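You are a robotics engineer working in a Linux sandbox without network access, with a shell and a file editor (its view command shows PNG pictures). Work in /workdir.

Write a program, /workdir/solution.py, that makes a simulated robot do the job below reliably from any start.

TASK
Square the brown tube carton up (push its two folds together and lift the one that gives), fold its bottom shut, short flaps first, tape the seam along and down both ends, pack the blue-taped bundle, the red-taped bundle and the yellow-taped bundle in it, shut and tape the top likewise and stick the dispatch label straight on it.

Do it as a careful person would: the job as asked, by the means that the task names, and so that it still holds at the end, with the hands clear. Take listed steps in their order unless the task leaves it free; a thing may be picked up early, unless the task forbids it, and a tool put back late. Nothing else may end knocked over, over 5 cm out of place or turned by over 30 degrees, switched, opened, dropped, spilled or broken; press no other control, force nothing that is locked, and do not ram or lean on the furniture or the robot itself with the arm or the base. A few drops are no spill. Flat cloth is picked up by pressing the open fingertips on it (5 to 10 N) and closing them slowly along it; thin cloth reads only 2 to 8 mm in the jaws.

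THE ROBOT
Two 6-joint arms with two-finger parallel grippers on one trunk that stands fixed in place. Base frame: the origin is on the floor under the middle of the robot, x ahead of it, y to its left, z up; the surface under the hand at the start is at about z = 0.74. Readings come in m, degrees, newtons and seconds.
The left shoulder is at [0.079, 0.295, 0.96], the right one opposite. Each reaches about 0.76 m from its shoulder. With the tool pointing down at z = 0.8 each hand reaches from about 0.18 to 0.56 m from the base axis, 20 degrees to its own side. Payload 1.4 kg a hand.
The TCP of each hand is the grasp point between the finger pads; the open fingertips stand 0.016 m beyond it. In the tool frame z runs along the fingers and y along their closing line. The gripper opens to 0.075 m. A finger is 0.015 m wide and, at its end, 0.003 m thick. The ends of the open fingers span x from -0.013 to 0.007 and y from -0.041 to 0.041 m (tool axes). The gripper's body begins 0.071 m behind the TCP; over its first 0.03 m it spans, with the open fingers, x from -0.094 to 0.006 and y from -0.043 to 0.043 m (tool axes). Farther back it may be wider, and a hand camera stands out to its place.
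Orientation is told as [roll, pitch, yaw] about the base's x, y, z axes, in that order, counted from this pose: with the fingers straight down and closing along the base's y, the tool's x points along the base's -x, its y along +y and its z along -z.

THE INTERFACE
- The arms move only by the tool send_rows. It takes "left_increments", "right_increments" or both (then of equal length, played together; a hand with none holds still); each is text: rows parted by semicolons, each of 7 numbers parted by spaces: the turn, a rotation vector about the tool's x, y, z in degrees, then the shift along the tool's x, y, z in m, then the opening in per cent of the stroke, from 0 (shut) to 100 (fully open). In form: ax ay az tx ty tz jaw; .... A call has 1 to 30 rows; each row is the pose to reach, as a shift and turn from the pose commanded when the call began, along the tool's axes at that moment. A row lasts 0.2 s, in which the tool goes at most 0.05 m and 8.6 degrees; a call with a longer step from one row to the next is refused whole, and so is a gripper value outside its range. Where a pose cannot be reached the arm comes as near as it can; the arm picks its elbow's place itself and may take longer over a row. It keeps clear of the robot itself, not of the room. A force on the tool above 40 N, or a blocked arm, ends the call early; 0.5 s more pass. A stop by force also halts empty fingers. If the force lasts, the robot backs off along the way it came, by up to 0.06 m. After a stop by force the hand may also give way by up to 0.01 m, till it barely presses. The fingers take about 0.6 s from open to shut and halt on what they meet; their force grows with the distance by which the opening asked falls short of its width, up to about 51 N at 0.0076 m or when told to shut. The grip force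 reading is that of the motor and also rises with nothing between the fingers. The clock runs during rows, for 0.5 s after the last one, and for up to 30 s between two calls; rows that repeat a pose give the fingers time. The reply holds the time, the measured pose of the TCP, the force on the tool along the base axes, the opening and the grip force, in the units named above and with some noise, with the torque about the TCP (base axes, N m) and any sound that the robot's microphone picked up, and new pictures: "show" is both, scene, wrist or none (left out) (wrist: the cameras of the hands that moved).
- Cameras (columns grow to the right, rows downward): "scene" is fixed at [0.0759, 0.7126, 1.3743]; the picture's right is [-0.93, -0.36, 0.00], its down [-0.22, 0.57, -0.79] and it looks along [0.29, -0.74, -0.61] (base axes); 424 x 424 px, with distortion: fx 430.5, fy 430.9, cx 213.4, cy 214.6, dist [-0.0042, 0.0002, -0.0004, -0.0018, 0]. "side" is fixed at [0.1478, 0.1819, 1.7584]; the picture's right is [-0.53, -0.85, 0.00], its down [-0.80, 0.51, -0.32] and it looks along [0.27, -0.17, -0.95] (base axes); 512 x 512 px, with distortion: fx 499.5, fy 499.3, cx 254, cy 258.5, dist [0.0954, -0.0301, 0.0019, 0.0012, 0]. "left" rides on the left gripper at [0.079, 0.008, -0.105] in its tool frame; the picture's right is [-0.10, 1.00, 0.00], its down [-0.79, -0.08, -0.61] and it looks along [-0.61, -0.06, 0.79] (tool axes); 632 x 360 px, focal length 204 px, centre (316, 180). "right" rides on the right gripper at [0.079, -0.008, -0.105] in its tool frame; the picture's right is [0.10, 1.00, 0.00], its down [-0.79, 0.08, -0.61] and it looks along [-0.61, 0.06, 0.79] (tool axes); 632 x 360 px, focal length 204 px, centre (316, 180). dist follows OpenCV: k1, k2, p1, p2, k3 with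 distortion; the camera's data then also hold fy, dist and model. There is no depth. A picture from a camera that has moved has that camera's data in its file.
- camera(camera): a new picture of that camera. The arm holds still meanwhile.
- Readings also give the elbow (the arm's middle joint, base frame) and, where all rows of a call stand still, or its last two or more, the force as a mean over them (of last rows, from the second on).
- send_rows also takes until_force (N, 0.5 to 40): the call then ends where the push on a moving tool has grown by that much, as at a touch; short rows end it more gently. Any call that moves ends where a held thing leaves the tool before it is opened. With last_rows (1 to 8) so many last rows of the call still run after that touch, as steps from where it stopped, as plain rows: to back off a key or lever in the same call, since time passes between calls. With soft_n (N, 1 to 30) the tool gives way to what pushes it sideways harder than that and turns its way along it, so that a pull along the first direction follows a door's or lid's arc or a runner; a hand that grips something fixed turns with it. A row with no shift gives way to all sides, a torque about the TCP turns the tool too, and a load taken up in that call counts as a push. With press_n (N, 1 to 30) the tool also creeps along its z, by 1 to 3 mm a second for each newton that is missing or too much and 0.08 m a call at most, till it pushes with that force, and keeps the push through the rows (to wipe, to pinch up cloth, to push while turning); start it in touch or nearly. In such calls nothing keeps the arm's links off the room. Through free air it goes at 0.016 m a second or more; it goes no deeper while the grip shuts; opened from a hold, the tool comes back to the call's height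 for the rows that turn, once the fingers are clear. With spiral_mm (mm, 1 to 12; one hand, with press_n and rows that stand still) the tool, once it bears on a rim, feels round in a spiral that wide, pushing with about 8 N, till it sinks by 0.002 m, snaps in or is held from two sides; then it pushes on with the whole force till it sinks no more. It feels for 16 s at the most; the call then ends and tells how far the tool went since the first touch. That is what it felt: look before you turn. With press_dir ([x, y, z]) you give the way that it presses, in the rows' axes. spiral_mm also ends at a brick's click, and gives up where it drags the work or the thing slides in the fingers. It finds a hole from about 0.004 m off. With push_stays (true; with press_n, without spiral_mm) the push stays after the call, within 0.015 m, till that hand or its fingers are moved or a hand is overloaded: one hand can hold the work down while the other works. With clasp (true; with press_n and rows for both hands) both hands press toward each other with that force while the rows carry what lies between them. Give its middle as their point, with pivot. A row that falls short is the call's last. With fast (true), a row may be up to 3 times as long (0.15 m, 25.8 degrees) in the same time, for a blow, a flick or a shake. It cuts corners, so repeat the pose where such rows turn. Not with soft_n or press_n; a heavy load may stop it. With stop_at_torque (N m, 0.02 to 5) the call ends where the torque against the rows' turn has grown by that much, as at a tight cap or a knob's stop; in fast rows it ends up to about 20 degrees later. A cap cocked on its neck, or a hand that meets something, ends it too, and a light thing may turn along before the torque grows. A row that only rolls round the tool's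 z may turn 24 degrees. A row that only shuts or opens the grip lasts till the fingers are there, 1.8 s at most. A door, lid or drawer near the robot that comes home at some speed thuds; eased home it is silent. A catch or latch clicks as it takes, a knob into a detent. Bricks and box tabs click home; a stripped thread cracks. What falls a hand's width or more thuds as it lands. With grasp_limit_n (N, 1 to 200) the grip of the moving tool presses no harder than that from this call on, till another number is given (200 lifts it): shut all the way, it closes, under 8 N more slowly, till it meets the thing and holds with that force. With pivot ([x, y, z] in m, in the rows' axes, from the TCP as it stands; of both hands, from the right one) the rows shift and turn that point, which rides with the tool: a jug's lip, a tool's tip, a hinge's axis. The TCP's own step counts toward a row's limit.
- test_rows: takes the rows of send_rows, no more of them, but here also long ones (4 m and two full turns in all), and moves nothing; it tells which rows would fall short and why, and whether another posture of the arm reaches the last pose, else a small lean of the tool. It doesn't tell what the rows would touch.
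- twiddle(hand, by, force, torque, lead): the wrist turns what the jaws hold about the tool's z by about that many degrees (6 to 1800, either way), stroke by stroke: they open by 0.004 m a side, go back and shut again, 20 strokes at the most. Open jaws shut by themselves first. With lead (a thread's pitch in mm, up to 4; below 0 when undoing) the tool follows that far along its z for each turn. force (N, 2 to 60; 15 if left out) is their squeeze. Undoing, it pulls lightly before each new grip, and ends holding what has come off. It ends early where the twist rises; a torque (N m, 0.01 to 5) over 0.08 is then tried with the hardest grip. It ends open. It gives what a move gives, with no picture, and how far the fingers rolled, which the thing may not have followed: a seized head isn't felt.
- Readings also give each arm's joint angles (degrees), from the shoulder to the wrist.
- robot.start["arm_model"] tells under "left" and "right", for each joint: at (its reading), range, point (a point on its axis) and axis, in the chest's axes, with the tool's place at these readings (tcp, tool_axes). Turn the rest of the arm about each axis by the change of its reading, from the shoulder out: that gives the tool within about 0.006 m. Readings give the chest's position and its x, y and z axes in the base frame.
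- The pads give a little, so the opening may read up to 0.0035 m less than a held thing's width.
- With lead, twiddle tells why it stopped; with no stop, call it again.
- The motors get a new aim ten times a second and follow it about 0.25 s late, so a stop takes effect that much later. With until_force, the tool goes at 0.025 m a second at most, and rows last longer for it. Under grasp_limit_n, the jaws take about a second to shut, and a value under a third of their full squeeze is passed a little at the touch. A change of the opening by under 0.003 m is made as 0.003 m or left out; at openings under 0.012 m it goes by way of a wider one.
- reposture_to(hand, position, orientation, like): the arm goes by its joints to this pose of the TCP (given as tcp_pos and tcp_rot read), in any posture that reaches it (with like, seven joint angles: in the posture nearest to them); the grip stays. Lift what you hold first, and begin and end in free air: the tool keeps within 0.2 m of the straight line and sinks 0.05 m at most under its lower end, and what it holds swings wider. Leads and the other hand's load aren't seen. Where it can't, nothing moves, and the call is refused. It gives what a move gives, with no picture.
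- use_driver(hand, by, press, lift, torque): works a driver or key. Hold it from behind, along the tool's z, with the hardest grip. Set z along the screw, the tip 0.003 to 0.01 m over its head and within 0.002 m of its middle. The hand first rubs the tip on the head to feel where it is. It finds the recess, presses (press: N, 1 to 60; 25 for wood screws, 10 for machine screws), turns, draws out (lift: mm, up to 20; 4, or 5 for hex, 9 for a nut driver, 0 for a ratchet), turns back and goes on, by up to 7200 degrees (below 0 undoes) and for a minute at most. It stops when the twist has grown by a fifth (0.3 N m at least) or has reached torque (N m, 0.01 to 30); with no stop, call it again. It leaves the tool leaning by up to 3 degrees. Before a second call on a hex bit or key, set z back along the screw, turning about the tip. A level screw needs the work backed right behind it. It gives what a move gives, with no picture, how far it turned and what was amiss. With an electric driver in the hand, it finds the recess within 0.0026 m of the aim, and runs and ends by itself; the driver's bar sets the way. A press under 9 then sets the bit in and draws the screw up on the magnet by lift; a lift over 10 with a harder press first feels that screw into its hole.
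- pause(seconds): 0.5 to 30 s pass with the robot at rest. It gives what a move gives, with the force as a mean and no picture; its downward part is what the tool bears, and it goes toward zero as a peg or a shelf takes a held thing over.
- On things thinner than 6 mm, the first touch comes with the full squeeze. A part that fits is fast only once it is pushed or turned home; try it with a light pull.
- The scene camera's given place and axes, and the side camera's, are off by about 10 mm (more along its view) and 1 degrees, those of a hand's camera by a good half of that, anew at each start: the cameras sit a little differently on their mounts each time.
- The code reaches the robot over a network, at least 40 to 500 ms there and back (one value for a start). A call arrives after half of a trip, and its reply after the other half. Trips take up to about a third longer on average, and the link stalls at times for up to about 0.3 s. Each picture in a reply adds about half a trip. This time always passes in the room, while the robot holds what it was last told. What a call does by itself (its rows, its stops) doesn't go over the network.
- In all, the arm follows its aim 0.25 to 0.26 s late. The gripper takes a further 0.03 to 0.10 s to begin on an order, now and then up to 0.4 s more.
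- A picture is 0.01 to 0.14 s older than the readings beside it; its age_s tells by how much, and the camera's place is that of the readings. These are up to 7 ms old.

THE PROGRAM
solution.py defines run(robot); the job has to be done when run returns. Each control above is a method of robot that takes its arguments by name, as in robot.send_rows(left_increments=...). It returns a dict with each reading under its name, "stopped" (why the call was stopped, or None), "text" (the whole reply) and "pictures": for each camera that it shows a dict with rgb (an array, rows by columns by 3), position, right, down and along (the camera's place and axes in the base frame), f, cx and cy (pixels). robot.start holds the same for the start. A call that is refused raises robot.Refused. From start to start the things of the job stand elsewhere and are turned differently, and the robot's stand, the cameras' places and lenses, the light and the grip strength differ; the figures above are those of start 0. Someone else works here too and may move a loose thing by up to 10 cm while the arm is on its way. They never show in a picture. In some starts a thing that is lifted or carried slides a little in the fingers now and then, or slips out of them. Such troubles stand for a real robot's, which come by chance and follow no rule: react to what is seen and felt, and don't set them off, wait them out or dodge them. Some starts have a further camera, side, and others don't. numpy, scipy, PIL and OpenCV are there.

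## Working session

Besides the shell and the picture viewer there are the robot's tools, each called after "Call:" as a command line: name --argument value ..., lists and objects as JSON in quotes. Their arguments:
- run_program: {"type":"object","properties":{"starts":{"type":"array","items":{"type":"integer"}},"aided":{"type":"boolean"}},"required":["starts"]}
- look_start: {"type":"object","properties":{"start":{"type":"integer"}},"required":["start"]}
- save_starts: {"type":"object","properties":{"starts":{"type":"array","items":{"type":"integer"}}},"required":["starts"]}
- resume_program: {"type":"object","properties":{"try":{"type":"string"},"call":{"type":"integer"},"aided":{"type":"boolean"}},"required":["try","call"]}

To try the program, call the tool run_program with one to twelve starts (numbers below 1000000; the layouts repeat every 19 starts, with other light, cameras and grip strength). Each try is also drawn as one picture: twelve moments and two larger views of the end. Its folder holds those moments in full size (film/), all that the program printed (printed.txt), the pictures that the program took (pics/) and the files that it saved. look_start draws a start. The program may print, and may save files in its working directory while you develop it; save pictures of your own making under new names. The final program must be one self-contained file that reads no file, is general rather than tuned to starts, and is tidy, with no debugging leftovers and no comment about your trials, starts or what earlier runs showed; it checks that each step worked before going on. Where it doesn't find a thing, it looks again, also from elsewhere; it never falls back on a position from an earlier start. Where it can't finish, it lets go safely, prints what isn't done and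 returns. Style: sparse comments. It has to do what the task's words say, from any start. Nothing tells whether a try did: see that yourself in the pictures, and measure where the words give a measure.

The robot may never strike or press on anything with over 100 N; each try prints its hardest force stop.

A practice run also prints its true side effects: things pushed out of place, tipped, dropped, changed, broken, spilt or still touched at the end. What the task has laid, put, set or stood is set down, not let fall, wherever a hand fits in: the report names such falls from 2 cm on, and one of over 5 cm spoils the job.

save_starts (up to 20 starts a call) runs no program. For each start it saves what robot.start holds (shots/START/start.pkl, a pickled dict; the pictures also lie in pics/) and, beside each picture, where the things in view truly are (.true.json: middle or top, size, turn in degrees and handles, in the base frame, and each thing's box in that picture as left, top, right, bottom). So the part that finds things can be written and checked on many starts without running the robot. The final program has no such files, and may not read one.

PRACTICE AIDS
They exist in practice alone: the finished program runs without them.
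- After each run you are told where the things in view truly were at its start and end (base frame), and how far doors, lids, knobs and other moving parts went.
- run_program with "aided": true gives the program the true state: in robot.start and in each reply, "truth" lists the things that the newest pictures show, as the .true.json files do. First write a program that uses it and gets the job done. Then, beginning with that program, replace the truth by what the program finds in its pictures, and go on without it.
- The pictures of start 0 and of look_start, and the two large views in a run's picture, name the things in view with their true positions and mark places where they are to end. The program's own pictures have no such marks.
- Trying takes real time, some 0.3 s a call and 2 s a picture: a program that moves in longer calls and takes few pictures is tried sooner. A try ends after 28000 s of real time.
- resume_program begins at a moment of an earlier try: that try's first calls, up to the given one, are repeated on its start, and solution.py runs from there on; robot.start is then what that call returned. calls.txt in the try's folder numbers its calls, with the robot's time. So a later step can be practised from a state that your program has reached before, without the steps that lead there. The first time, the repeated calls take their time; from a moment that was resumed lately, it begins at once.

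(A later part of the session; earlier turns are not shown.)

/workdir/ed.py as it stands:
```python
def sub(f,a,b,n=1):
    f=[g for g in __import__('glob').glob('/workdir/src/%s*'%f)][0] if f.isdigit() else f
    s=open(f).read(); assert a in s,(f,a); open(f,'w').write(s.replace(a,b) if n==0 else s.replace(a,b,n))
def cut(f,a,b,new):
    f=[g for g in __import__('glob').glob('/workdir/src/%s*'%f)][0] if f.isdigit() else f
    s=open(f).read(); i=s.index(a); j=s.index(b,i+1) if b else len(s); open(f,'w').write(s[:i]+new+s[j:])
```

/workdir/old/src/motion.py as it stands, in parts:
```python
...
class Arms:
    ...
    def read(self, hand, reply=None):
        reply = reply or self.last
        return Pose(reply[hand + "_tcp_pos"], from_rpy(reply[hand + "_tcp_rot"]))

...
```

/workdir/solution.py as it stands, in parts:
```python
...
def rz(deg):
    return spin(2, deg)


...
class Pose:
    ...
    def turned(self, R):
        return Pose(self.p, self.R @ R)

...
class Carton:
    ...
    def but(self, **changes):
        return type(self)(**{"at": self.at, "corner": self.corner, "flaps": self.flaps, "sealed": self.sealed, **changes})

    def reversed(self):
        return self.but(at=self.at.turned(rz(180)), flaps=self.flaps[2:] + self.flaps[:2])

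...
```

```bash
cd /workdir; cat src/60_looking.py; cat > p.py <<'E'
import ast, re, glob, collections
src=''.join(open(f).read() for f in sorted(glob.glob('src/*.py')))
t=ast.parse(src); words=collections.Counter(re.findall(r'\w+',src))
names=set()
for n in ast.walk(t):
    if isinstance(n,(ast.FunctionDef,ast.ClassDef)): names.add(n.name)
    if isinstance(n,ast.Name) and isinstance(n.ctx,ast.Store): names.add(n.id)
    if isinstance(n,ast.Attribute) and isinstance(n.ctx,ast.Store): names.add(n.attr)
    if isinstance(n,ast.alias): names.add(n.asname or n.name)
    if isinstance(n,ast.arg): names.add(n.arg)
print('once:',[n for n in names if words[n]<2])
for f in ast.walk(t):
    if isinstance(f,ast.FunctionDef):
        st={n.id for n in ast.walk(f) if isinstance(n,ast.Name) and isinstance(n.ctx,ast.Store)}|{a.arg for a in f.args.args}
        ld={n.id for n in ast.walk(f) if isinstance(n,ast.Name) and isinstance(n.ctx,ast.Load)}
        u=st-ld-{'_','self'}
        if u: print(f.name,u)
print(max(map(len,src.split('\n'))), len(src), src.count('print('))
E
./py p.py
```

```text
# ---------------------------------------------------------------- looking

REST = {"left": Pose((0.27, 0.4, 1.0), aim(15, 10)), "right": Pose((0.27, -0.4, 1.0), aim(-15, 10))}
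LOW_DOWN = Box(Pose(), (-1, -1, 0), (2, 1, 0.86))
NEAR_ZONE = [LOW_DOWN, Box(Pose(), (0.49, -1, 0), (2, 1, 2)), Box(Pose(), (-1, 0.5, 0), (2, 1, 2)), Box(Pose(), (-1, -1, 0), (2, -0.56, 2))]
OFFSET_SPREAD = vec(1, 1, 1, 3, 3, 3)
MOUNT_SPREAD, STAND_SPREAD = vec(0.004, 0.004, 0.004, 0.6, 0.6, 0.6), vec(0.008, 0.008, 0.015, 1, 1, 1)


class Eyes(Arms):
    def __init__(self, robot):
        super().__init__(robot)
        self.cameras = list(robot.start["pictures"])
        self.fixed = [camera for camera in self.cameras if camera not in HANDS]
        self.fix = {camera: np.zeros(6) for camera in self.cameras}
        self.gain = {camera: np.ones(3) for camera in self.cameras}
        self.first_views = [self.view(camera, picture) for camera, picture in robot.start["pictures"].items()]
        self.mount = {view.camera: view.mount for view in self.first_views}
        self.at = {}

    def view(self, camera, picture, screens=()):
        view = View(camera, picture, {hand: self.reading(hand) for hand in HANDS}, {hand: self.width(hand) for hand in HANDS})
        return self.develop(view, screens)

    def develop(self, view, screens=()):
        balls, solids = [], []
        view.pose = view.given @ nudge(self.fix[view.camera])
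        for hand in HANDS:
            q = self.true_joints(hand, view.readings[hand])
            arm = Stance(hand, q, 100 * view.widths[hand] / STROKE, self.held[hand])
            balls.append(np.column_stack([arm.centres, arm.radii])[GRIPPER if hand == view.camera else 0:])
            if hand == view.camera:
                view.pose = tool_at(hand, q) @ view.mount @ nudge(self.fix[hand])
                solids = [view.pose @ (view.mount.inv() @ solid) for solid in gripper_solids(view.widths[hand])]
        view.develop(self.gain[view.camera], np.vstack(balls), [*TRUNK, *screens], solids)
        return view

    def shoot(self, *cameras, screens=()):
        views = []
        for camera in cameras:
            reply = self.robot.camera(camera=camera)
            self.reply = {**self.reply, **reply}
            views.append(self.view(camera, reply["pictures"][camera], screens))
        return views

    def eye_pose(self, hand, target, bearing, slope, distance, roll, above=17.0):
        """The tool's pose from which its camera sees the target clear of the fingers."""
        R = aim(bearing, 90 - slope, roll + 90) @ rx(-above)
        return Pose(target, R).along(0, distance * sin(above), -distance * cos(above)) @ self.mount[hand].inv()

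    def reach(self, hand, pose):
        try:
            self.go(hand, pose)
        except Trouble:
            return False
        return True

    def peer(self, hand, target, bearing=None, slope=(35, 60, 89), distance=(0.2, 0.27, 0.5), avoid=()):
        """Takes the hand where its camera sees the target well."""
        here, other = self.aimed_joints(hand), self.stance(OTHER[hand])
        ahead = heading(target - ROOT[hand])

        def score(c):
            arm = self.stance(hand, self.eye_pose(hand, target, c.bearing, c.slope, c.distance, c.roll), self.jaw[hand], self.held[hand])
            room = np.minimum(self.ease(arm, beside=other, avoid=[TABLE_TOP, *self.boxes.get("carton", ()), *avoid]), 45)
            return [room - 0.004 * norm((arm.q - here) * SWEEP)]

        c = search(score, 35, bearing=bearing or (ahead - 120, ahead, ahead + 120, 1), slope=slope, distance=distance, roll=(-180, 0, 180, 0))
        return c.ease > 6 and self.reach(hand, self.eye_pose(hand, target, c.bearing, c.slope, c.distance, c.roll))

    def note(self, thing, values):
        self.at[thing.name] = spot(*values[:3])
        self.boxes[thing.name] = thing.boxes(self.at[thing.name])

    def spy(self, thing, views, near=None):
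        """The thing's place on the table as these views show it, or None."""
        allowed = self.footing > -0.03 if near is None else norm((PLAN - near)[..., :2]) < 0.16
        for box in self.boxes.get(GUN.name, ()) if thing is not GUN else ():
            allowed = allowed & (box.distance(PLAN + UP * (TABLE + 0.02)) > 0.09)
        values, score = find(views, thing.probes, thing.yaws, allowed)
        fit = adjust(lambda v: thing.shapes(spot(*v)), values, (0.02, 0.02, 6), views, (8, 4, 3))
        if thing.name == LEAFLET.name and fit.share < 0.38:
            return None
        if score > thing.least * (0.6 if fit.share > 0.65 and fit.matched > 60 else 1):
            return fit.values if fit.matched > 12 else values
        return None

    def sweep(self, screens=()):
        """Views of the table all round, from close to the robot."""
        for bearing in (0, 40, -40):
            for hand in HANDS:
                target = ROOT[hand] * vec(1, 0.7, 0) + vec(0.45 * cos(bearing), 0.45 * sin(bearing), TABLE)
                if self.peer(hand, target, slope=(35, 50, 80), distance=(0.3, 0.45, 0.6), avoid=NEAR_ZONE):
                    yield self.shoot(hand, *self.fixed, screens=screens)

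    # ------------------------------------------------------------ calibration

    def telling_poses(self, hand, target, count):
        """Postures that look at the target and differ enough to tell each joint's offset from the camera's own."""
        rng = np.random.default_rng(2)
        draws = rng.uniform((-180, 40, 0.22, -180), (180, 88, 0.5, 180), (12000, 4))
        arm = self.stance(hand, self.eye_pose(hand, target, *draws.T), self.jaw[hand])
        q = arm.q[self.ease(arm, beside=self.stance(OTHER[hand]), avoid=NEAR_ZONE) > 15]
        tool, points, axes = forward(hand, q)
        eye = tool @ self.mount[hand]
        shifts = np.radians(np.cross(axes, eye.p[:, None] - points)) @ eye.R / 0.002
        effects = np.concatenate([shifts, axes @ eye.R / 0.4], -1) * OFFSET_SPREAD[:, None]
        effects = np.concatenate([effects, np.tile(np.diag(MOUNT_SPREAD / vec(*[0.002] * 3, *[0.4] * 3)), (len(q), 1, 1))], 1)
        known, chosen = np.eye(12), []
        for _ in range(min(count, len(q))):
            best = np.linalg.slogdet(known + effects @ flip(effects))[1].argmax()
            known = known + effects[best] @ effects[best].T
            chosen.append(q[best])
        here = self.aimed_joints(hand)
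        while chosen:
            here = chosen.pop(np.argmin([norm((q - here) * SWEEP) for q in chosen]))
            yield tool_at(hand, here)

    def tune(self, views, things, reaches):
        """Fits the joints' offsets, the cameras' places and the things' places to the views, all at once."""
        places = np.ravel([(*self.at[thing.name].p[:2], self.at[thing.name].yaw) for thing in things])
        begun = np.concatenate([*self.offset.values(), *self.fix.values(), places])
        spread = np.concatenate([OFFSET_SPREAD] * 2 + [MOUNT_SPREAD if camera in HANDS else STAND_SPREAD for camera in self.cameras]
                                + [(0.03, 0.03, 6)] * len(things))
        count = 12 + 6 * len(self.cameras)
        joints = [self.true_joints(v.camera, v.readings[v.camera]) - self.offset[v.camera] if v.mount else None for v in views]

        def cameras(values):
            parts = values[:count].reshape(-1, 6)
            offset, fix = dict(zip(HANDS, parts)), {camera: nudge(part) for camera, part in zip(self.cameras, parts[2:])}
            return [(tool_at(v.camera, q + offset[v.camera]) @ v.mount if v.mount else v.given) @ fix[v.camera] for v, q in zip(views, joints)]

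        def model(values):
            return [shape for thing, place in zip(things, values[count:].reshape(-1, 3)) for shape in thing.shapes(spot(*place))]

        fit = adjust(model, begun, spread, views, reaches, cameras, usual=np.append(np.zeros(count), places))
        parts = fit.values[:count].reshape(-1, 6)
        self.offset, self.fix = dict(zip(HANDS, parts)), dict(zip(self.cameras, parts[2:]))
        for thing, place in zip(things, fit.values[count:].reshape(-1, 3)):
            self.note(thing, place)
        for view in views:
            self.develop(view)
        return fit

    def balance(self, views):
        """Scales each camera's colours so that the carton has its usual colour."""
        points = self.at["carton"] @ vec(*np.meshgrid(np.linspace(-0.08, 0.24, 9), np.linspace(-0.09, 0.09, 6)), 0.009)
        for camera in self.cameras:
            colours = np.vstack([np.zeros((0, 3))] + [pick(v.raw, v.project(points))[v.sees(points)] for v in views if v.camera == camera])
            if len(colours) > 15:
                self.gain[camera] = CARD_COLOUR / np.median(colours, 0)
        for view in views:
            self.develop(view)

    def calibrate(self):
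        """The flat carton serves as the target: its outline from many postures tells where the hands truly are."""
        views, sweep = self.first_views, self.sweep()
        for _ in range(4):
            place, score = find(views, FLAT.probes, FLAT.yaws)
            while score < 0.3:
                views = next(sweep, None)
                if views is None:
                    raise Trouble("the carton is nowhere to be seen")
                place, score = find(views, FLAT.probes, FLAT.yaws)
            self.note(FLAT, place)
            views = []
            for hand in HANDS:
                self.go(OTHER[hand], REST[OTHER[hand]])
                views += self.shoot(*self.fixed)
                for pose in self.telling_poses(hand, self.at["carton"] @ vec(0.08, 0, 0), 9):
                    if self.reach(hand, pose):
                        views += self.shoot(hand)
            views += self.shoot(*self.fixed)
            self.note(FLAT, find(views, FLAT.probes, FLAT.yaws)[0])
            self.tune(views, [FLAT], (32, 20, 10))
            self.balance(views)
            fit = self.tune(views, [FLAT], (10, 5, 3))
            if (fit.shares > 0.5).mean() > 0.85:
                return views
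            views = views[-6:]
        raise Trouble("the cameras' pictures of the carton do not agree")

    def map_table(self, views):
        """The table reaches as far as the colour round the carton does, up to the green bench that may go on from it."""
        hue = lambda r, g, b, s: vec(r - b, 2 * g - r - b) / s[..., None]
        cells = PLAN + UP * TABLE
        away, *others = [box.distance(cells.reshape(-1, 3)).reshape(PLAN.shape[:2]) for box in self.boxes["carton"] + self.boxes.get(GUN.name, [])]
        near = cells[(away > 0.015) & (away < 0.05)][None]
        colours = np.vstack([pick(v.raw, v.project(near))[v.sees(near)] * v.gain for v in views])
        usual = np.median(hue(*colours.T, colours.sum(1) + 30), 0)
        alike = evidence(views, lambda *rgbs: (0.045 - norm(hue(*rgbs) - usual)) / 0.015, cells) > 0.3
        bench, covered = evidence(views, "green", cells) > 0.3, np.min([away + 0.03, *others], 0) < 0.05
        parts = cv2.connectedComponents(cv2.morphologyEx(np.uint8(alike & ~bench | covered), cv2.MORPH_OPEN, np.ones((4, 4))))[1]
        top = parts == parts.flat[away.argmin()]
        top, rim = cells[top], cells[top & (cv2.dilate(np.uint8(bench), np.ones((7, 7))) > 0)]
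        yaws, bins = np.arange(-45, 45, 0.5) + wrap(self.at["carton"].yaw + 90), np.arange(-1, 1.2, 0.005)
        counts = cv2.blur(np.float32([np.histogram(rim @ rz(yaw)[:, 1], bins)[0] for yaw in yaws]), (3, 3))
        if counts.max() > 20:
            k, n = np.unravel_index(counts.argmax(), counts.shape)
            across, yaws = rz(yaws[k])[:, 1], yaws[k] + np.arange(-2.5, 2.6, 0.5)
            top = top[(top @ across - bins[n]) * np.sign(self.at["carton"].p @ across - bins[n]) > -0.04]
        bounds = np.array([np.percentile(top @ rz(yaw), (0.1, 99.9), axis=0) for yaw in yaws])
        best = np.prod(np.diff(bounds, axis=1)[:, 0, :2], 1).argmin()
        self.table = Box(Pose(R=rz(yaws[best])), bounds[best, 0] - UP, bounds[best, 1] + UP)
        surface = (self.table.distance(cells) < 0.01) | bench
        surface = cv2.morphologyEx(np.uint8(surface), cv2.MORPH_CLOSE, np.ones((4, 4)))
        self.footing = CELL * (cv2.distanceTransform(surface, cv2.DIST_L2, 3) - cv2.distanceTransform(1 - surface, cv2.DIST_L2, 3))

    def map_walls(self):
        """Walls may stand along the table's remote sides, and may look much like it: no more room is counted on than the things need."""
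        self.boxes["walls"] = []
        for k in range(4):
            side = self.table.pose.turned(rz(90 * k)).along(self.table.half[k % 2])
            if max((side.inv() @ root)[0] for root in ROOT.values()) < -0.25:
                outermost = max((side.inv() @ at.p)[0] for at in self.at.values())
                self.boxes["walls"].append(Box(side, (np.clip(-0.02, outermost + 0.16, outermost + 0.21), -2, -1), (1, 2, 1)))

    def survey(self):
        self.boxes["near zone"] = NEAR_ZONE
        views, sweep = self.calibrate(), self.sweep()
        things = [GUN, *BUNDLES, LABEL, LEAFLET, SHADED_LEAFLET]
        while True:
            self.map_table(views)
            for thing in things:
                place = None if thing.name in self.at else self.spy(thing, views)
                if place is not None:
                    self.note(thing, place)
            missing = [thing.name for thing in things if thing.name not in self.at]
            more = next(sweep, None) if missing else None
            if more is None:
                break
            views += more
        if set(missing) - {"leaflet"}:
            raise Trouble("not found: " + ", ".join(missing))
        self.tune(views, [FLAT, GUN, LABEL], (5, 3))
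        self.go("left", REST["left"])
        self.map_table(views + self.shoot("left"))
        self.map_walls()
        del self.boxes["near zone"]
once: ['__matmul__', 'reversed']
164 136210 1
```

```bash
cd /workdir && ls && wc -l src/*.py && grep -n "reversed" src/*.py | head
```

```text
__pycache__
body_rows.pkl
col.py
cr.py
crop.py
cs.py
dev
dry.py
e1.py
e2.py
ed.py
ends.py
er.py
exp
feas.py
fing.py
fitk.py
gfit.py
gfit2.py
go.py
ins.py
last.py
lay.py
lf.py
lf0.txt
lf1.txt
lg
lib.py
mk.sh
mont.py
old
ov.py
p.py
pc.py
pics
plan.py
py
q1.py
q2.py
q3.py
reg.py
rg
rs.py
runs
shots
sm.py
solution.py
src
start0
study.py
study2.py
sv.py
t.py
t0.py
t1.py
t2.py
t3.py
t4.py
t5.py
th.py
tk.py
tl
tl.py
tm.py
tp.py
tq.py
tr.npy
tr.py
ty.py
v
walls.py
   197 src/10_geometry.py
   182 src/20_arm.py
   194 src/30_motion.py
   227 src/40_sight.py
   144 src/50_things.py
   241 src/60_looking.py
   326 src/65_planning.py
   277 src/70_opening.py
   465 src/80_closing.py
   267 src/90_packing.py
    16 src/95_run.py
  2536 total
src/50_things.py:33:    def reversed(self):
```

```bash
cd /workdir && sed -n 20,45p src/50_things.py; cat src/40_sight.py | head -240
```

```text
    Sides count round from +x, so 0 and 2 are the short ones."""

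    def __init__(self, at, corner=90.0, flaps=OPEN, sealed=False):
        self.at, self.corner, self.flaps, self.sealed = at, corner, tuple(flaps), sealed
        self.height = DEPTH + 0.001 + (CARD if sealed else FLAP)
        self.frame = self.mouth()

    def mouth(self):
        return self.at.along(z=self.height)

    def but(self, **changes):
        return type(self)(**{"at": self.at, "corner": self.corner, "flaps": self.flaps, "sealed": self.sealed, **changes})

    def reversed(self):
        return self.but(at=self.at.turned(rz(180)), flaps=self.flaps[2:] + self.flaps[:2])

    def wall(self, k):
        """The middle of a wall's upper edge: x outward, y along the edge."""
        slant = vec(cos(self.corner), sin(self.corner), 0)
        middle, facing = (vec(LENGTH / 2, 0, 0), self.corner - 90) if k % 2 == 0 else (WIDTH / 2 * slant, 90)
        return self.frame @ (Pose(R=rz(180 * (k // 2))) @ Pose(middle, rz(facing)).along(CARD / 2))

    def flap(self, k, angle):
        """A flap's axes: x out of its outer face, z from its hinge to its edge."""
        return self.wall(k).along(z=-CARD * (k % 2 == 0)).turned(ry(-np.asarray(angle)))



# ---------------------------------------------------------------- sight

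CARD_COLOUR = vec(166, 136, 98)
TINTS = {
    "card": lambda r, g, b, s: np.minimum((r - b) / s - 0.055, 0.33 - (r - b) / s) / 0.06,
    "white": lambda r, g, b, s: np.minimum((b - 125) / 50, (0.09 - np.abs(r - b) / s) / 0.03),
    "dull white": lambda r, g, b, s: np.minimum((b - 95) / 40, (0.09 - np.abs(r - b) / s) / 0.03),
    "orange": lambda r, g, b, s: np.minimum((r - b) / s - 0.22, (r - g) / s - 0.085) / 0.05,
    "red": lambda r, g, b, s: np.minimum((r - g) / s - 0.1, (r - g - 2.5 * (g - b)) / s - 0.02) / 0.05,
    "yellow": lambda r, g, b, s: np.minimum((g - b - 1.3 * (r - g)) / s - 0.025, (r - b) / s - 0.065) / 0.03,
    "green": lambda r, g, b, s: np.minimum((2 * g - r - b) / s - 0.025, (g - np.maximum(r, b)) / s + 0.014) / 0.016,
    "blue": lambda r, g, b, s: np.minimum(((b - r) / s - 0.075) / 0.06, (b - 95) / 30),
    "navy": lambda r, g, b, s: ((b - r) / s - 0.13) / 0.08,
}


def slab(pose, low, high):
    return pose @ np.array([(x, y, z) for x in (low[0], high[0]) for y in (low[1], high[1]) for z in (low[2], high[2])])


def drum(pose, radius, low, high, sides=20):
    turns = np.arange(sides) * 360 / sides
    return pose @ np.vstack([vec(radius * cos(turns), radius * sin(turns), z) for z in (low, high)])


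def gripper_solids(width):
    """The gripper as its own camera sees it, in tool axes."""
    finger = np.array([(0.007, -0.002, 0.017), (-0.01, -0.002, 0.017), (0.007, 0.004, 0.017), (0.006, 0.013, -0.02),
                       (0.006, -0.002, -0.07), (0.006, 0.024, -0.058), (0.006, 0.02, -0.072), (-0.055, -0.002, -0.052)])
    return [(finger + vec(0, width / 2, 0)) * vec(1, side, 1) for side in (1, -1)] + [
        slab(Pose(), (-0.09, -0.046, -0.12), (0.007, 0.046, -0.063))]


def pick(image, spots, outside=0.0):
    spots = np.float32(spots)
    return cv2.remap(image, spots[..., 0], spots[..., 1], cv2.INTER_LINEAR, borderValue=outside)


class View:
    """A picture, the place of its camera, and what hides things in it."""

    def __init__(self, camera, picture, readings, widths):
        self.camera, self.raw, self.readings, self.widths = camera, picture["rgb"], readings, widths
        u, _, v = np.linalg.svd(np.column_stack([picture["right"], picture["down"], picture["along"]]))
        self.pose = self.given = Pose(picture["position"], u @ v)
        self.mount = readings[camera].inv() @ self.given if camera in HANDS else None
        self.focal = vec(picture["f"], picture.get("fy", picture["f"]))
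        self.centre = vec(picture["cx"], picture["cy"]) - 0.5
        self.dist = picture.get("dist")
        self.size = self.raw.shape[:2]

    def develop(self, gain, balls, boxes, solids):
        self.gain, self.tints = np.float32(gain), {}
        rows, columns = np.mgrid[1.5:self.size[0]:4, 1.5:self.size[1]:4]
        rays = unit(vec((columns - self.centre[0]) / self.focal[0], (rows - self.centre[1]) / self.focal[1], 1)) @ self.pose.R.T
        offsets = balls[:, :3] - self.pose.p
        along = rays @ offsets.T
        front = np.where((along > 0) & (norm(offsets) ** 2 - along ** 2 < balls[:, 3] ** 2), along, 9).min(-1)
        for box in boxes:
            front = np.minimum(front, box.hit(self.pose.p, rays))
        front[self.paint(solids, 4) > 0] = 0
        self.front = cv2.erode(np.float32(front), np.ones((3, 3), np.uint8))

    def project(self, points, pose=None):
        pose = pose or self.pose
        local = (points - pose.p) @ pose.R
        xy = local[..., :2] / np.maximum(local[..., 2:], 0.005)
        if self.dist is not None:
            k1, k2, p1, p2, k3 = self.dist
            x, y = xy[..., 0], xy[..., 1]
            r = np.minimum(x * x + y * y, 0.7)
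            grow = 1 + r * (k1 + r * (k2 + r * k3))
            xy = vec(x * grow + 2 * p1 * x * y + p2 * (r + 2 * x * x), y * grow + p1 * (r + 2 * y * y) + 2 * p2 * x * y)
        return xy * self.focal + self.centre

    def depth(self, points):
        return (points - self.pose.p) @ self.pose.R[:, 2]

    def sees(self, points):
        spots = self.project(points)
        inside = ((spots > 3) & (spots < vec(*self.size[::-1]) - 4)).all(-1) & (self.depth(points) > 0.02)
        cells = np.where(inside[..., None], spots // 4, 0).astype(int)
        return inside & (norm(points - self.pose.p) < self.front[cells[..., 1], cells[..., 0]] + 0.01)

    def paint(self, solids, shrink=1):
        mask = np.zeros([math.ceil((n - (shrink - 1) / 2) / shrink) for n in self.size], np.uint8)
        for solid in solids:
            depth = self.depth(solid) - 0.01
            if (depth < 0).any():
                cuts = [a + (b - a) * da / (da - db) for a, da in zip(solid, depth) for b, db in zip(solid, depth) if da > 0 > db]
                solid = np.array([*solid[depth > 0], *cuts])
            if len(solid):
                spots = (self.project(solid) + 0.5) / shrink - 0.5
                cv2.fillConvexPoly(mask, cv2.convexHull(np.int32(spots * 16)), 1, shift=4)
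        return mask

    def tint(self, colour):
        """For each pixel, how surely it has that colour."""
        if colour not in self.tints:
            r, g, b = np.moveaxis(cv2.GaussianBlur(self.raw * self.gain, (0, 0), 0.7), -1, 0)
            self.tints[colour] = np.uint8(255 * np.clip(TINTS.get(colour, colour)(r, g, b, r + g + b + 30), 0, 1))
        return self.tints[colour] / np.float32(255)


def evidence(views, colour, points):
    """For an array of points, from -1 to 1: how surely the cameras see that colour there."""
    total = weights = 0
    for view in views:
        rays = points - view.pose.p
        weight = view.sees(points) * np.abs(rays[..., 2]) / norm(rays) ** 3
        total = total + weight * (2 * pick(view.tint(colour), view.project(points)) - 1)
        weights = weights + weight
    return total / (weights + 0.05)


CELL = 0.005
PLAN = vec(*np.meshgrid(np.arange(0, 1.0, CELL), np.arange(-0.85, 0.85, CELL), indexing="ij"), 0)


def find(views, probes, yaws, allowed=True):
    """The place on the table, and its score, where some probes (colour, x, y, z, weight) fit best."""
    pad, (rows, columns) = 80, PLAN.shape[:2]
    maps = {key: np.pad(np.float32(evidence(views, key[0], PLAN + UP * (TABLE + key[1]))), pad)
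            for key in {(colour, z) for colour, _, _, z, _ in probes}}
    best = (-np.inf, None)
    for yaw in yaws:
        total = np.where(allowed, np.zeros((rows, columns), np.float32), -np.inf)
        for colour, x, y, z, weight in probes:
            i, j = np.round(rz(yaw)[:2, :2] @ (x, y) / CELL).astype(int) + pad
            total += weight * maps[colour, z][i:i + rows, j:j + columns]
        total = cv2.blur(np.maximum(total, -1000), (3, 3))
        if total.max() > best[0]:
            best = total.max(), (*PLAN[np.unravel_index(total.argmax(), total.shape)][:2], yaw)
    return np.array(best[1]), best[0] / sum(abs(probe[4]) for probe in probes)


def outline(view, solids, step=4.0):
    """Points on the outline of some convex solids: two corners, the share between them, and the outward normal."""
    first, found = 0, []
    for solid in solids:
        spots, ahead = view.project(solid), np.flatnonzero(view.depth(solid) > 0.012)
        if len(ahead) > 2:
            hull = ahead[cv2.convexHull(np.float32(spots[ahead]), returnPoints=False).ravel()]
            for i, j in zip(hull, np.roll(hull, -1)):
                along = spots[j] - spots[i]
                length = math.hypot(*along)
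                count = min(int(length / step + 0.6), 100)
                found += [(first + i, first + j, (k + 0.5) / count, along[1] / length, -along[0] / length) for k in range(count)]
        first += len(solid)
    found = np.array(found).reshape(-1, 5)
    if not len(found):
        return found
    points = between(np.vstack(solids), found)
    covered = pick(view.paint(solids), (view.project(points) + 2.5 * found[:, 3:])[None])[0] > 0
    return found[view.sees(points) & ~covered]


def between(corners, samples):
    a, b = corners[samples[:, 0].astype(int)], corners[samples[:, 1].astype(int)]
    return a + samples[:, 2:3] * (b - a)


def seek(view, colour, spots, normals, reach):
    """How far along each normal the colour ends, and how clearly."""
    t = np.arange(-reach - 3, reach + 3.01, 0.5)
    profile = pick(view.tint(colour), spots[:, None] + t[:, None] * normals[:, None], np.nan)
    side = 6 if reach > 5 else 4
    step = np.nan_to_num(cv2.filter2D(profile, -1, np.float32([[1] * side + [0] + [-1] * side]) / side)[:, 6:-6])
    best = (step * (1 - 0.3 * (t[6:-6] / reach) ** 2)).argmax(1)
    shift, clear = t[6:-6][best], step[np.arange(len(best)), best]
    t = np.arange(-2.5, 2.51, 0.5)
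    colours = pick(view.raw, spots[:, None] + (shift[:, None] + t)[..., None] * normals[:, None]) * view.gain
    inner, outer = colours[:, :2].mean(1), colours[:, -2:].mean(1)
    share = np.einsum("ntc,nc->nt", colours - outer[:, None], inner - outer) / (((inner - outer) ** 2).sum(1)[:, None] + 1)
    return shift + 0.5 * (np.clip(share, 0, 1).sum(1) - len(t) / 2), clear


def adjust(model, start, spread, views, reaches=(16, 8, 4, 3), cameras=None, usual=None, finest=0.0):
    """Fits a model's outlines to pictures. model(values) gives (colour, solids) pairs, cameras(values) the views' poses.

    Misses count in pixels, but close to a camera in no finer steps than the finest length."""
    spread = np.array(spread, float)
    start, x = (np.array(start, float), np.zeros(len(start))) if usual is None else (usual, (start - usual) / spread)
    poses_at = lambda x: cameras(start + x * spread) if cameras else [view.pose for view in views]
    for reach in reaches:
        marks, tried = [], np.zeros(len(views))
        shapes = model(start + x * spread)
        for k, (view, pose) in enumerate(zip(views, poses_at(x))):
            view.pose = pose
            for n, (colour, solids) in enumerate(shapes):
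                samples = outline(view, solids)
                if len(samples):
                    points = between(np.vstack(solids), samples)
                    spots, grain = view.project(points), np.maximum(1, finest * view.focal[0] / view.depth(points))[:, None]
                    shift, clear = seek(view, colour, spots, samples[:, 3:] * grain, reach)
                    samples[:, 3:] /= grain
                    marks.append((k, n, samples[clear > 0.4], ((spots * samples[:, 3:]).sum(1) + shift)[clear > 0.4]))
                    tried[k] += len(samples)

        def misses(x):
            corners, poses = [np.vstack(solids) for _, solids in model(start + x * spread)], poses_at(x)
            return np.concatenate([np.zeros(0)] + [(views[k].project(between(corners[n], samples), poses[k]) * samples[:, 3:]).sum(1)
                                                   - edge for k, n, samples, edge in marks])

        miss = misses(x)
        slope = np.column_stack([(misses(x + d) - miss) / 0.001 for d in 0.001 * np.eye(len(x))])
        change = np.zeros(len(x))
        for scale in np.geomspace(reach, max(reach / 6, 1.0), 8):
            weight = 1 / (1 + ((miss + slope @ change) / scale) ** 2) ** 2 / (3 * scale) ** 2
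            normal = slope.T @ (slope * weight[:, None]) + np.eye(len(x))
            change = -np.linalg.solve(normal, slope.T @ (weight * miss) + x)
        x = x + change
    owners = np.array([k for k, _, samples, _ in marks for _ in samples], int)
    matched = np.bincount(owners[np.abs(misses(x)) < 2.5], minlength=len(views))
    return SimpleNamespace(values=start + x * spread, doubt=np.sqrt(np.diag(np.linalg.inv(normal))) * spread,
                           matched=matched.sum(), share=matched.sum() / max(tried.sum(), 1), shares=(matched + 3) / (tried + 4))


def overlap(views, colour, solids):
    """How much more of a model's silhouette lies on its colour than off it."""
    total = 0.0
    for view in views:
        shown = view.front > norm(np.vstack(solids).mean(0) - view.pose.p)
        total += ((2 * view.tint(colour)[1::4, 1::4][:len(shown), :shown.shape[1]] - 1) * shown * view.paint(solids, 4)).sum()
    return total
```

```bash
cd /workdir && cat > e1.py <<'EOF'
from ed import *
sub('50','''    def reversed(self):
        return self.but(at=self.at.turned(rz(180)), flaps=self.flaps[2:] + self.flaps[:2])

''','')
EOF
python3 e1.py; cat src/*.py > solution.py; python3 -m py_compile solution.py && wc solution.py; grep -n "truth\|open(\|pickle\|import " solution.py | head -20; cat src/95_run.py; mkdir -p old/src_final1 && cp src/*.py old/src_final1/ && cp solution.py old/solution_final1.py
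```

```text
  2533  15616 136094 solution.py
2:import math
3:import re
4:from types import SimpleNamespace
6:import cv2
7:import numpy as np
8:from scipy.spatial.transform import Rotation


# ---------------------------------------------------------------- the job

def run(robot):
    job = Labelling(robot)
    steps = [("find the things", job.survey), ("clear the work place", job.clear_table), ("square the carton up", job.square_up),
             ("stand it bottom up", job.stand_up), ("shut and tape the bottom", job.close), ("turn the carton over", job.turn_over),
             ("stand it top up", lambda: job.stand_up(job.packing)), ("pack the bundles", job.pack), ("shut and tape the top", job.close),
             ("stick the label on", job.stick), ("put the tape gun back", job.finish)]
    for k, (_, step) in enumerate(steps):
        try:
            step()
        except (Trouble, robot.Refused) as trouble:
            print("Not done: %s. Reason: %s." % ("; ".join(name for name, _ in steps[k:]), trouble))
            return job.give_up()
```

Call:
run_program --starts '[115,116,117,118,119,120,121,122,123,124,125,126]' --aided false

```text
start 115: the program ran to its end; ended at 1356 s after 759 calls; force stops 0; side effects: none; picture: runs/153_start115/film.png
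truly, at the start (base frame, m): brown tube carton middle [0.331, -0.141, 0.742], turned -77.0 degrees; blue-taped bundle middle [0.366, 0.041, 0.758], turned -94.0 degrees; brown tube carton inside top [0.287, -0.151, 0.823], turned -77.0 degrees; red-taped bundle middle [0.408, 0.126, 0.758], turned -92.0 degrees; yellow-taped bundle middle [0.42, 0.266, 0.758], turned 133.0 degrees; dispatch label middle [0.587, -0.348, 0.815], turned -93.0 degrees; brown tube carton back wall middle [0.366, -0.297, 0.751], turned to 178.0 degrees (shut 90.0, open 0.0); brown tube carton left wall middle [0.322, -0.102, 0.748], turned to 2.0 degrees (shut 90.0, open 0.0); brown tube carton front bottom flap middle [0.241, -0.161, 0.742], turned to 0.0 degrees (shut 90.0, open 0.0); brown tube carton front top flap middle [0.42, -0.12, 0.742], turned to 0.0 degrees (shut 90.0, open 0.0); brown tube carton back bottom flap middle [0.277, -0.317, 0.751], turned to 0.0 degrees (shut 90.0, open 0.0); brown tube carton left bottom flap middle [0.236, -0.121, 0.748], turned to 0.0 degrees (shut 90.0, open 0.0); brown tube carton back top flap middle [0.455, -0.276, 0.751], turned to 0.0 degrees (shut 90.0, open 0.0); brown tube carton left top flap middle [0.407, -0.082, 0.748], turned to 0.0 degrees (shut 90.0, open 0.0); label feeder middle [0.613, -0.349, 0.777], turned -93.0 degrees; leaflet middle [0.68, 0.023, 0.873], turned -100.0 degrees
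truly, at the end (base frame, m): brown tube carton middle [0.285, -0.119, 0.792], turned 113.0 degrees; dispatch label middle [0.323, -0.099, 0.845], turned 21.0 degrees; blue tape gun middle [0.395, -0.546, 0.769], turned 5.0 degrees; brown tube carton left top flap middle [0.392, -0.162, 0.839], turned to 89.9 degrees (shut 90.0, open 0.0); brown tube carton left wall middle [0.408, -0.2, 0.792], turned to 89.8 degrees (shut 90.0, open 0.0); brown tube carton front top flap middle [0.323, -0.104, 0.843], turned to 90.2 degrees (shut 90.0, open 0.0); ball bearing middle [0.045, 0.43, 0.744], turned 180.0 degrees; ball bearing middle [0.045, 0.5, 0.744], turned 180.0 degrees; brown tube carton back top flap middle [0.398, -0.071, 0.843], turned to 90.2 degrees (shut 90.0, open 0.0); fibre vane middle [-0.028, 0.412, 0.755], turned 0.0 degrees; fibre vane middle [-0.028, 0.446, 0.755], turned 0.0 degrees; fibre vane middle [-0.028, 0.48, 0.755], turned 0.0 degrees; fibre vane middle [-0.028, 0.514, 0.755], turned 0.0 degrees; slotted rotor middle [-0.028, 0.564, 0.785], turned 0.0 degrees; nylon parts holder middle [-0.028, 0.492, 0.756], turned 180.0 degrees; label feeder middle [0.613, -0.349, 0.777], turned -93.0 degrees
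truly, parts that move: brown tube carton back wall turns from 90 (shut) to 0 (open) degrees: 178 at the start, 58.7 to 178 on the way, 90.2 at the end; brown tube carton left wall turns from 90 (shut) to 0 (open) degrees: 2 at the start, 2 to 121.3 on the way, 89.8 at the end; brown tube carton front bottom flap turns from 90 (shut) to 0 (open) degrees: 0 at the start, -11.9 to 90.3 on the way, 90 at the end; brown tube carton front top flap turns from 90 (shut) to 0 (open) degrees: 0 at the start, -5.4 to 90.3 on the way, 90.2 at the end; brown tube carton back bottom flap turns from 90 (shut) to 0 (open) degrees: 0 at the start, -12.9 to 90.3 on the way, 90 at the end; brown tube carton left bottom flap turns from 90 (shut) to 0 (open) degrees: 0 at the start, -2.3 to 132.6 on the way, 89.7 at the end; brown tube carton back top flap turns from 90 (shut) to 0 (open) degrees: 0 at the start, -1.7 to 90.3 on the way, 90.2 at the end; brown tube carton left top flap turns from 90 (shut) to 0 (open) degrees: 0 at the start, -2.1 to 103.8 on the way, 89.9 at the end

start 116: the program ran to its end; ended at 1438 s after 813 calls; force stops 0; side effects: none; picture: runs/153_start116/film.png
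truly, at the start (base frame, m): brown tube carton middle [0.389, -0.238, 0.742], turned -90.0 degrees; blue-taped bundle middle [0.552, -0.115, 0.758], turned 7.0 degrees; brown tube carton inside top [0.344, -0.237, 0.823], turned -90.0 degrees; red-taped bundle middle [0.377, 0.029, 0.758], turned -84.0 degrees; yellow-taped bundle middle [0.332, 0.158, 0.758], turned -116.0 degrees; dispatch label middle [0.56, -0.427, 0.815], turned -106.0 degrees; brown tube carton front bottom flap middle [0.298, -0.237, 0.742], turned to 0.0 degrees (shut 90.0, open 0.0); brown tube carton left bottom flap middle [0.302, -0.197, 0.748], turned to 0.0 degrees (shut 90.0, open 0.0); brown tube carton left wall middle [0.389, -0.197, 0.748], turned to 2.0 degrees (shut 90.0, open 0.0); brown tube carton back bottom flap middle [0.297, -0.397, 0.751], turned to 0.0 degrees (shut 90.0, open 0.0); brown tube carton back wall middle [0.388, -0.397, 0.751], turned to 178.0 degrees (shut 90.0, open 0.0); brown tube carton left top flap middle [0.477, -0.198, 0.748], turned to 0.0 degrees (shut 90.0, open 0.0); brown tube carton front top flap middle [0.48, -0.238, 0.742], turned to 0.0 degrees (shut 90.0, open 0.0); brown tube carton back top flap middle [0.479, -0.398, 0.751], turned to 0.0 degrees (shut 90.0, open 0.0); label feeder middle [0.585, -0.434, 0.777], turned -106.0 degrees; blue tape gun middle [0.393, -0.598, 0.769], turned 5.0 degrees
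truly, at the end (base frame, m): brown tube carton middle [0.395, -0.151, 0.792], turned 142.0 degrees; dispatch label middle [0.418, -0.116, 0.845], turned -129.0 degrees; blue tape gun middle [0.393, -0.596, 0.769], turned 6.0 degrees; brown tube carton front top flap middle [0.421, -0.12, 0.843], turned to 90.1 degrees (shut 90.0, open 0.0); label feeder middle [0.585, -0.434, 0.777], turned -106.0 degrees; brown tube carton left top flap middle [0.51, -0.138, 0.839], turned to 89.8 degrees (shut 90.0, open 0.0); brown tube carton right top flap middle [0.382, -0.037, 0.839], turned to 89.9 degrees (shut 90.0, open 0.0); brown tube carton left wall middle [0.542, -0.163, 0.792], turned to 89.8 degrees (shut 90.0, open 0.0); brown tube carton back top flap middle [0.472, -0.055, 0.843], turned to 90.1 degrees (shut 90.0, open 0.0)
truly, parts that move: brown tube carton front bottom flap turns from 90 (shut) to 0 (open) degrees: 0 at the start, 0 to 90.3 on the way, 90 at the end; brown tube carton left bottom flap turns from 90 (shut) to 0 (open) degrees: 0 at the start, 0 to 133.9 on the way, 89.7 at the end; brown tube carton left wall turns from 90 (shut) to 0 (open) degrees: 2 at the start, 2 to 131.3 on the way, 89.8 at the end; brown tube carton back bottom flap turns from 90 (shut) to 0 (open) degrees: 0 at the start, -12 to 90.3 on the way, 90 at the end; brown tube carton back wall turns from 90 (shut) to 0 (open) degrees: 178 at the start, 48.7 to 178 on the way, 90.2 at the end; brown tube carton left top flap turns from 90 (shut) to 0 (open) degrees: 0 at the start, -2 to 102.3 on the way, 89.8 at the end; brown tube carton front top flap turns from 90 (shut) to 0 (open) degrees: 0 at the start, -5.5 to 90.3 on the way, 90.1 at the end; brown tube carton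 back top flap turns from 90 (shut) to 0 (open) degrees: 0 at the start, -1.7 to 90.3 on the way, 90.1 at the end

start 117: the program ran to its end; ended at 1588 s after 847 calls; force stops 0; side effects: none; picture: runs/153_start117/film.png
truly, at the start (base frame, m): brown tube carton middle [0.482, 0.205, 0.742], turned -42.0 degrees; blue-taped bundle middle [0.378, 0.347, 0.758], turned -43.0 degrees; brown tube carton inside top [0.452, 0.172, 0.823], turned -42.0 degrees; red-taped bundle middle [0.323, 0.437, 0.758], turned -38.0 degrees; yellow-taped bundle middle [0.235, 0.526, 0.758], turned -31.0 degrees; dispatch label middle [0.759, 0.217, 0.815], turned -45.0 degrees; brown tube carton left bottom flap middle [0.393, 0.168, 0.748], turned to 0.0 degrees (shut 90.0, open 0.0); brown tube carton front bottom flap middle [0.42, 0.138, 0.742], turned to 0.0 degrees (shut 90.0, open 0.0); brown tube carton left wall middle [0.452, 0.232, 0.748], turned to 2.0 degrees (shut 90.0, open 0.0); brown tube carton back bottom flap middle [0.538, 0.03, 0.751], turned to 0.0 degrees (shut 90.0, open 0.0); brown tube carton left top flap middle [0.511, 0.297, 0.748], turned to 0.0 degrees (shut 90.0, open 0.0); brown tube carton right bottom flap middle [0.571, 0.006, 0.745], turned to -0.0 degrees (shut 90.0, open 0.0); brown tube carton front top flap middle [0.543, 0.273, 0.742], turned to 0.0 degrees (shut 90.0, open 0.0); leaflet middle [0.601, 0.538, 0.873], turned -47.0 degrees; brown tube carton back wall middle [0.6, 0.098, 0.751], turned to 178.0 degrees (shut 90.0, open 0.0); brown tube carton right wall middle [0.63, 0.07, 0.745], turned to 2.0 degrees (shut 90.0, open 0.0)
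truly, at the end (base frame, m): brown tube carton middle [0.45, 0.026, 0.792], turned 169.0 degrees; dispatch label middle [0.463, 0.067, 0.845], turned -100.0 degrees; brown tube carton right top flap middle [0.385, 0.121, 0.839], turned to 89.8 degrees (shut 90.0, open 0.0); brown tube carton right wall middle [0.345, 0.129, 0.792], turned to 89.8 degrees (shut 90.0, open 0.0); brown tube carton back top flap middle [0.472, 0.147, 0.843], turned to 90.1 degrees (shut 90.0, open 0.0); brown tube carton back wall middle [0.479, 0.187, 0.792], turned to 90.2 degrees (shut 90.0, open 0.0); leaflet middle [0.601, 0.538, 0.873], turned -47.0 degrees; brown tube carton front top flap middle [0.457, 0.066, 0.843], turned to 90.1 degrees (shut 90.0, open 0.0); brown tube carton left top flap middle [0.544, 0.091, 0.839], turned to 89.8 degrees (shut 90.0, open 0.0)
truly, parts that move: brown tube carton left bottom flap turns from 90 (shut) to 0 (open) degrees: 0 at the start, -1.3 to 132.1 on the way, 89.7 at the end; brown tube carton front bottom flap turns from 90 (shut) to 0 (open) degrees: 0 at the start, -11.5 to 90.3 on the way, 90 at the end; brown tube carton left wall turns from 90 (shut) to 0 (open) degrees: 2 at the start, 2 to 122 on the way, 89.8 at the end; brown tube carton back bottom flap turns from 90 (shut) to 0 (open) degrees: 0 at the start, -6.7 to 90.3 on the way, 90 at the end; brown tube carton left top flap turns from 90 (shut) to 0 (open) degrees: 0 at the start, -4 to 104.2 on the way, 89.8 at the end; brown tube carton right bottom flap turns from 90 (shut) to 0 (open) degrees: -0 at the start, -1.4 to 106.6 on the way, 89.7 at the end; brown tube carton front top flap turns from 90 (shut) to 0 (open) degrees: 0 at the start, -4.9 to 90.3 on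 the way, 90.1 at the end; brown tube carton back wall turns from 90 (shut) to 0 (open) degrees: 178 at the start, 58 to 178 on the way, 90.2 at the end

start 118: the program ran to its end; ended at 1446 s after 751 calls; force stops 0; side effects: none; picture: runs/153_start118/film.png
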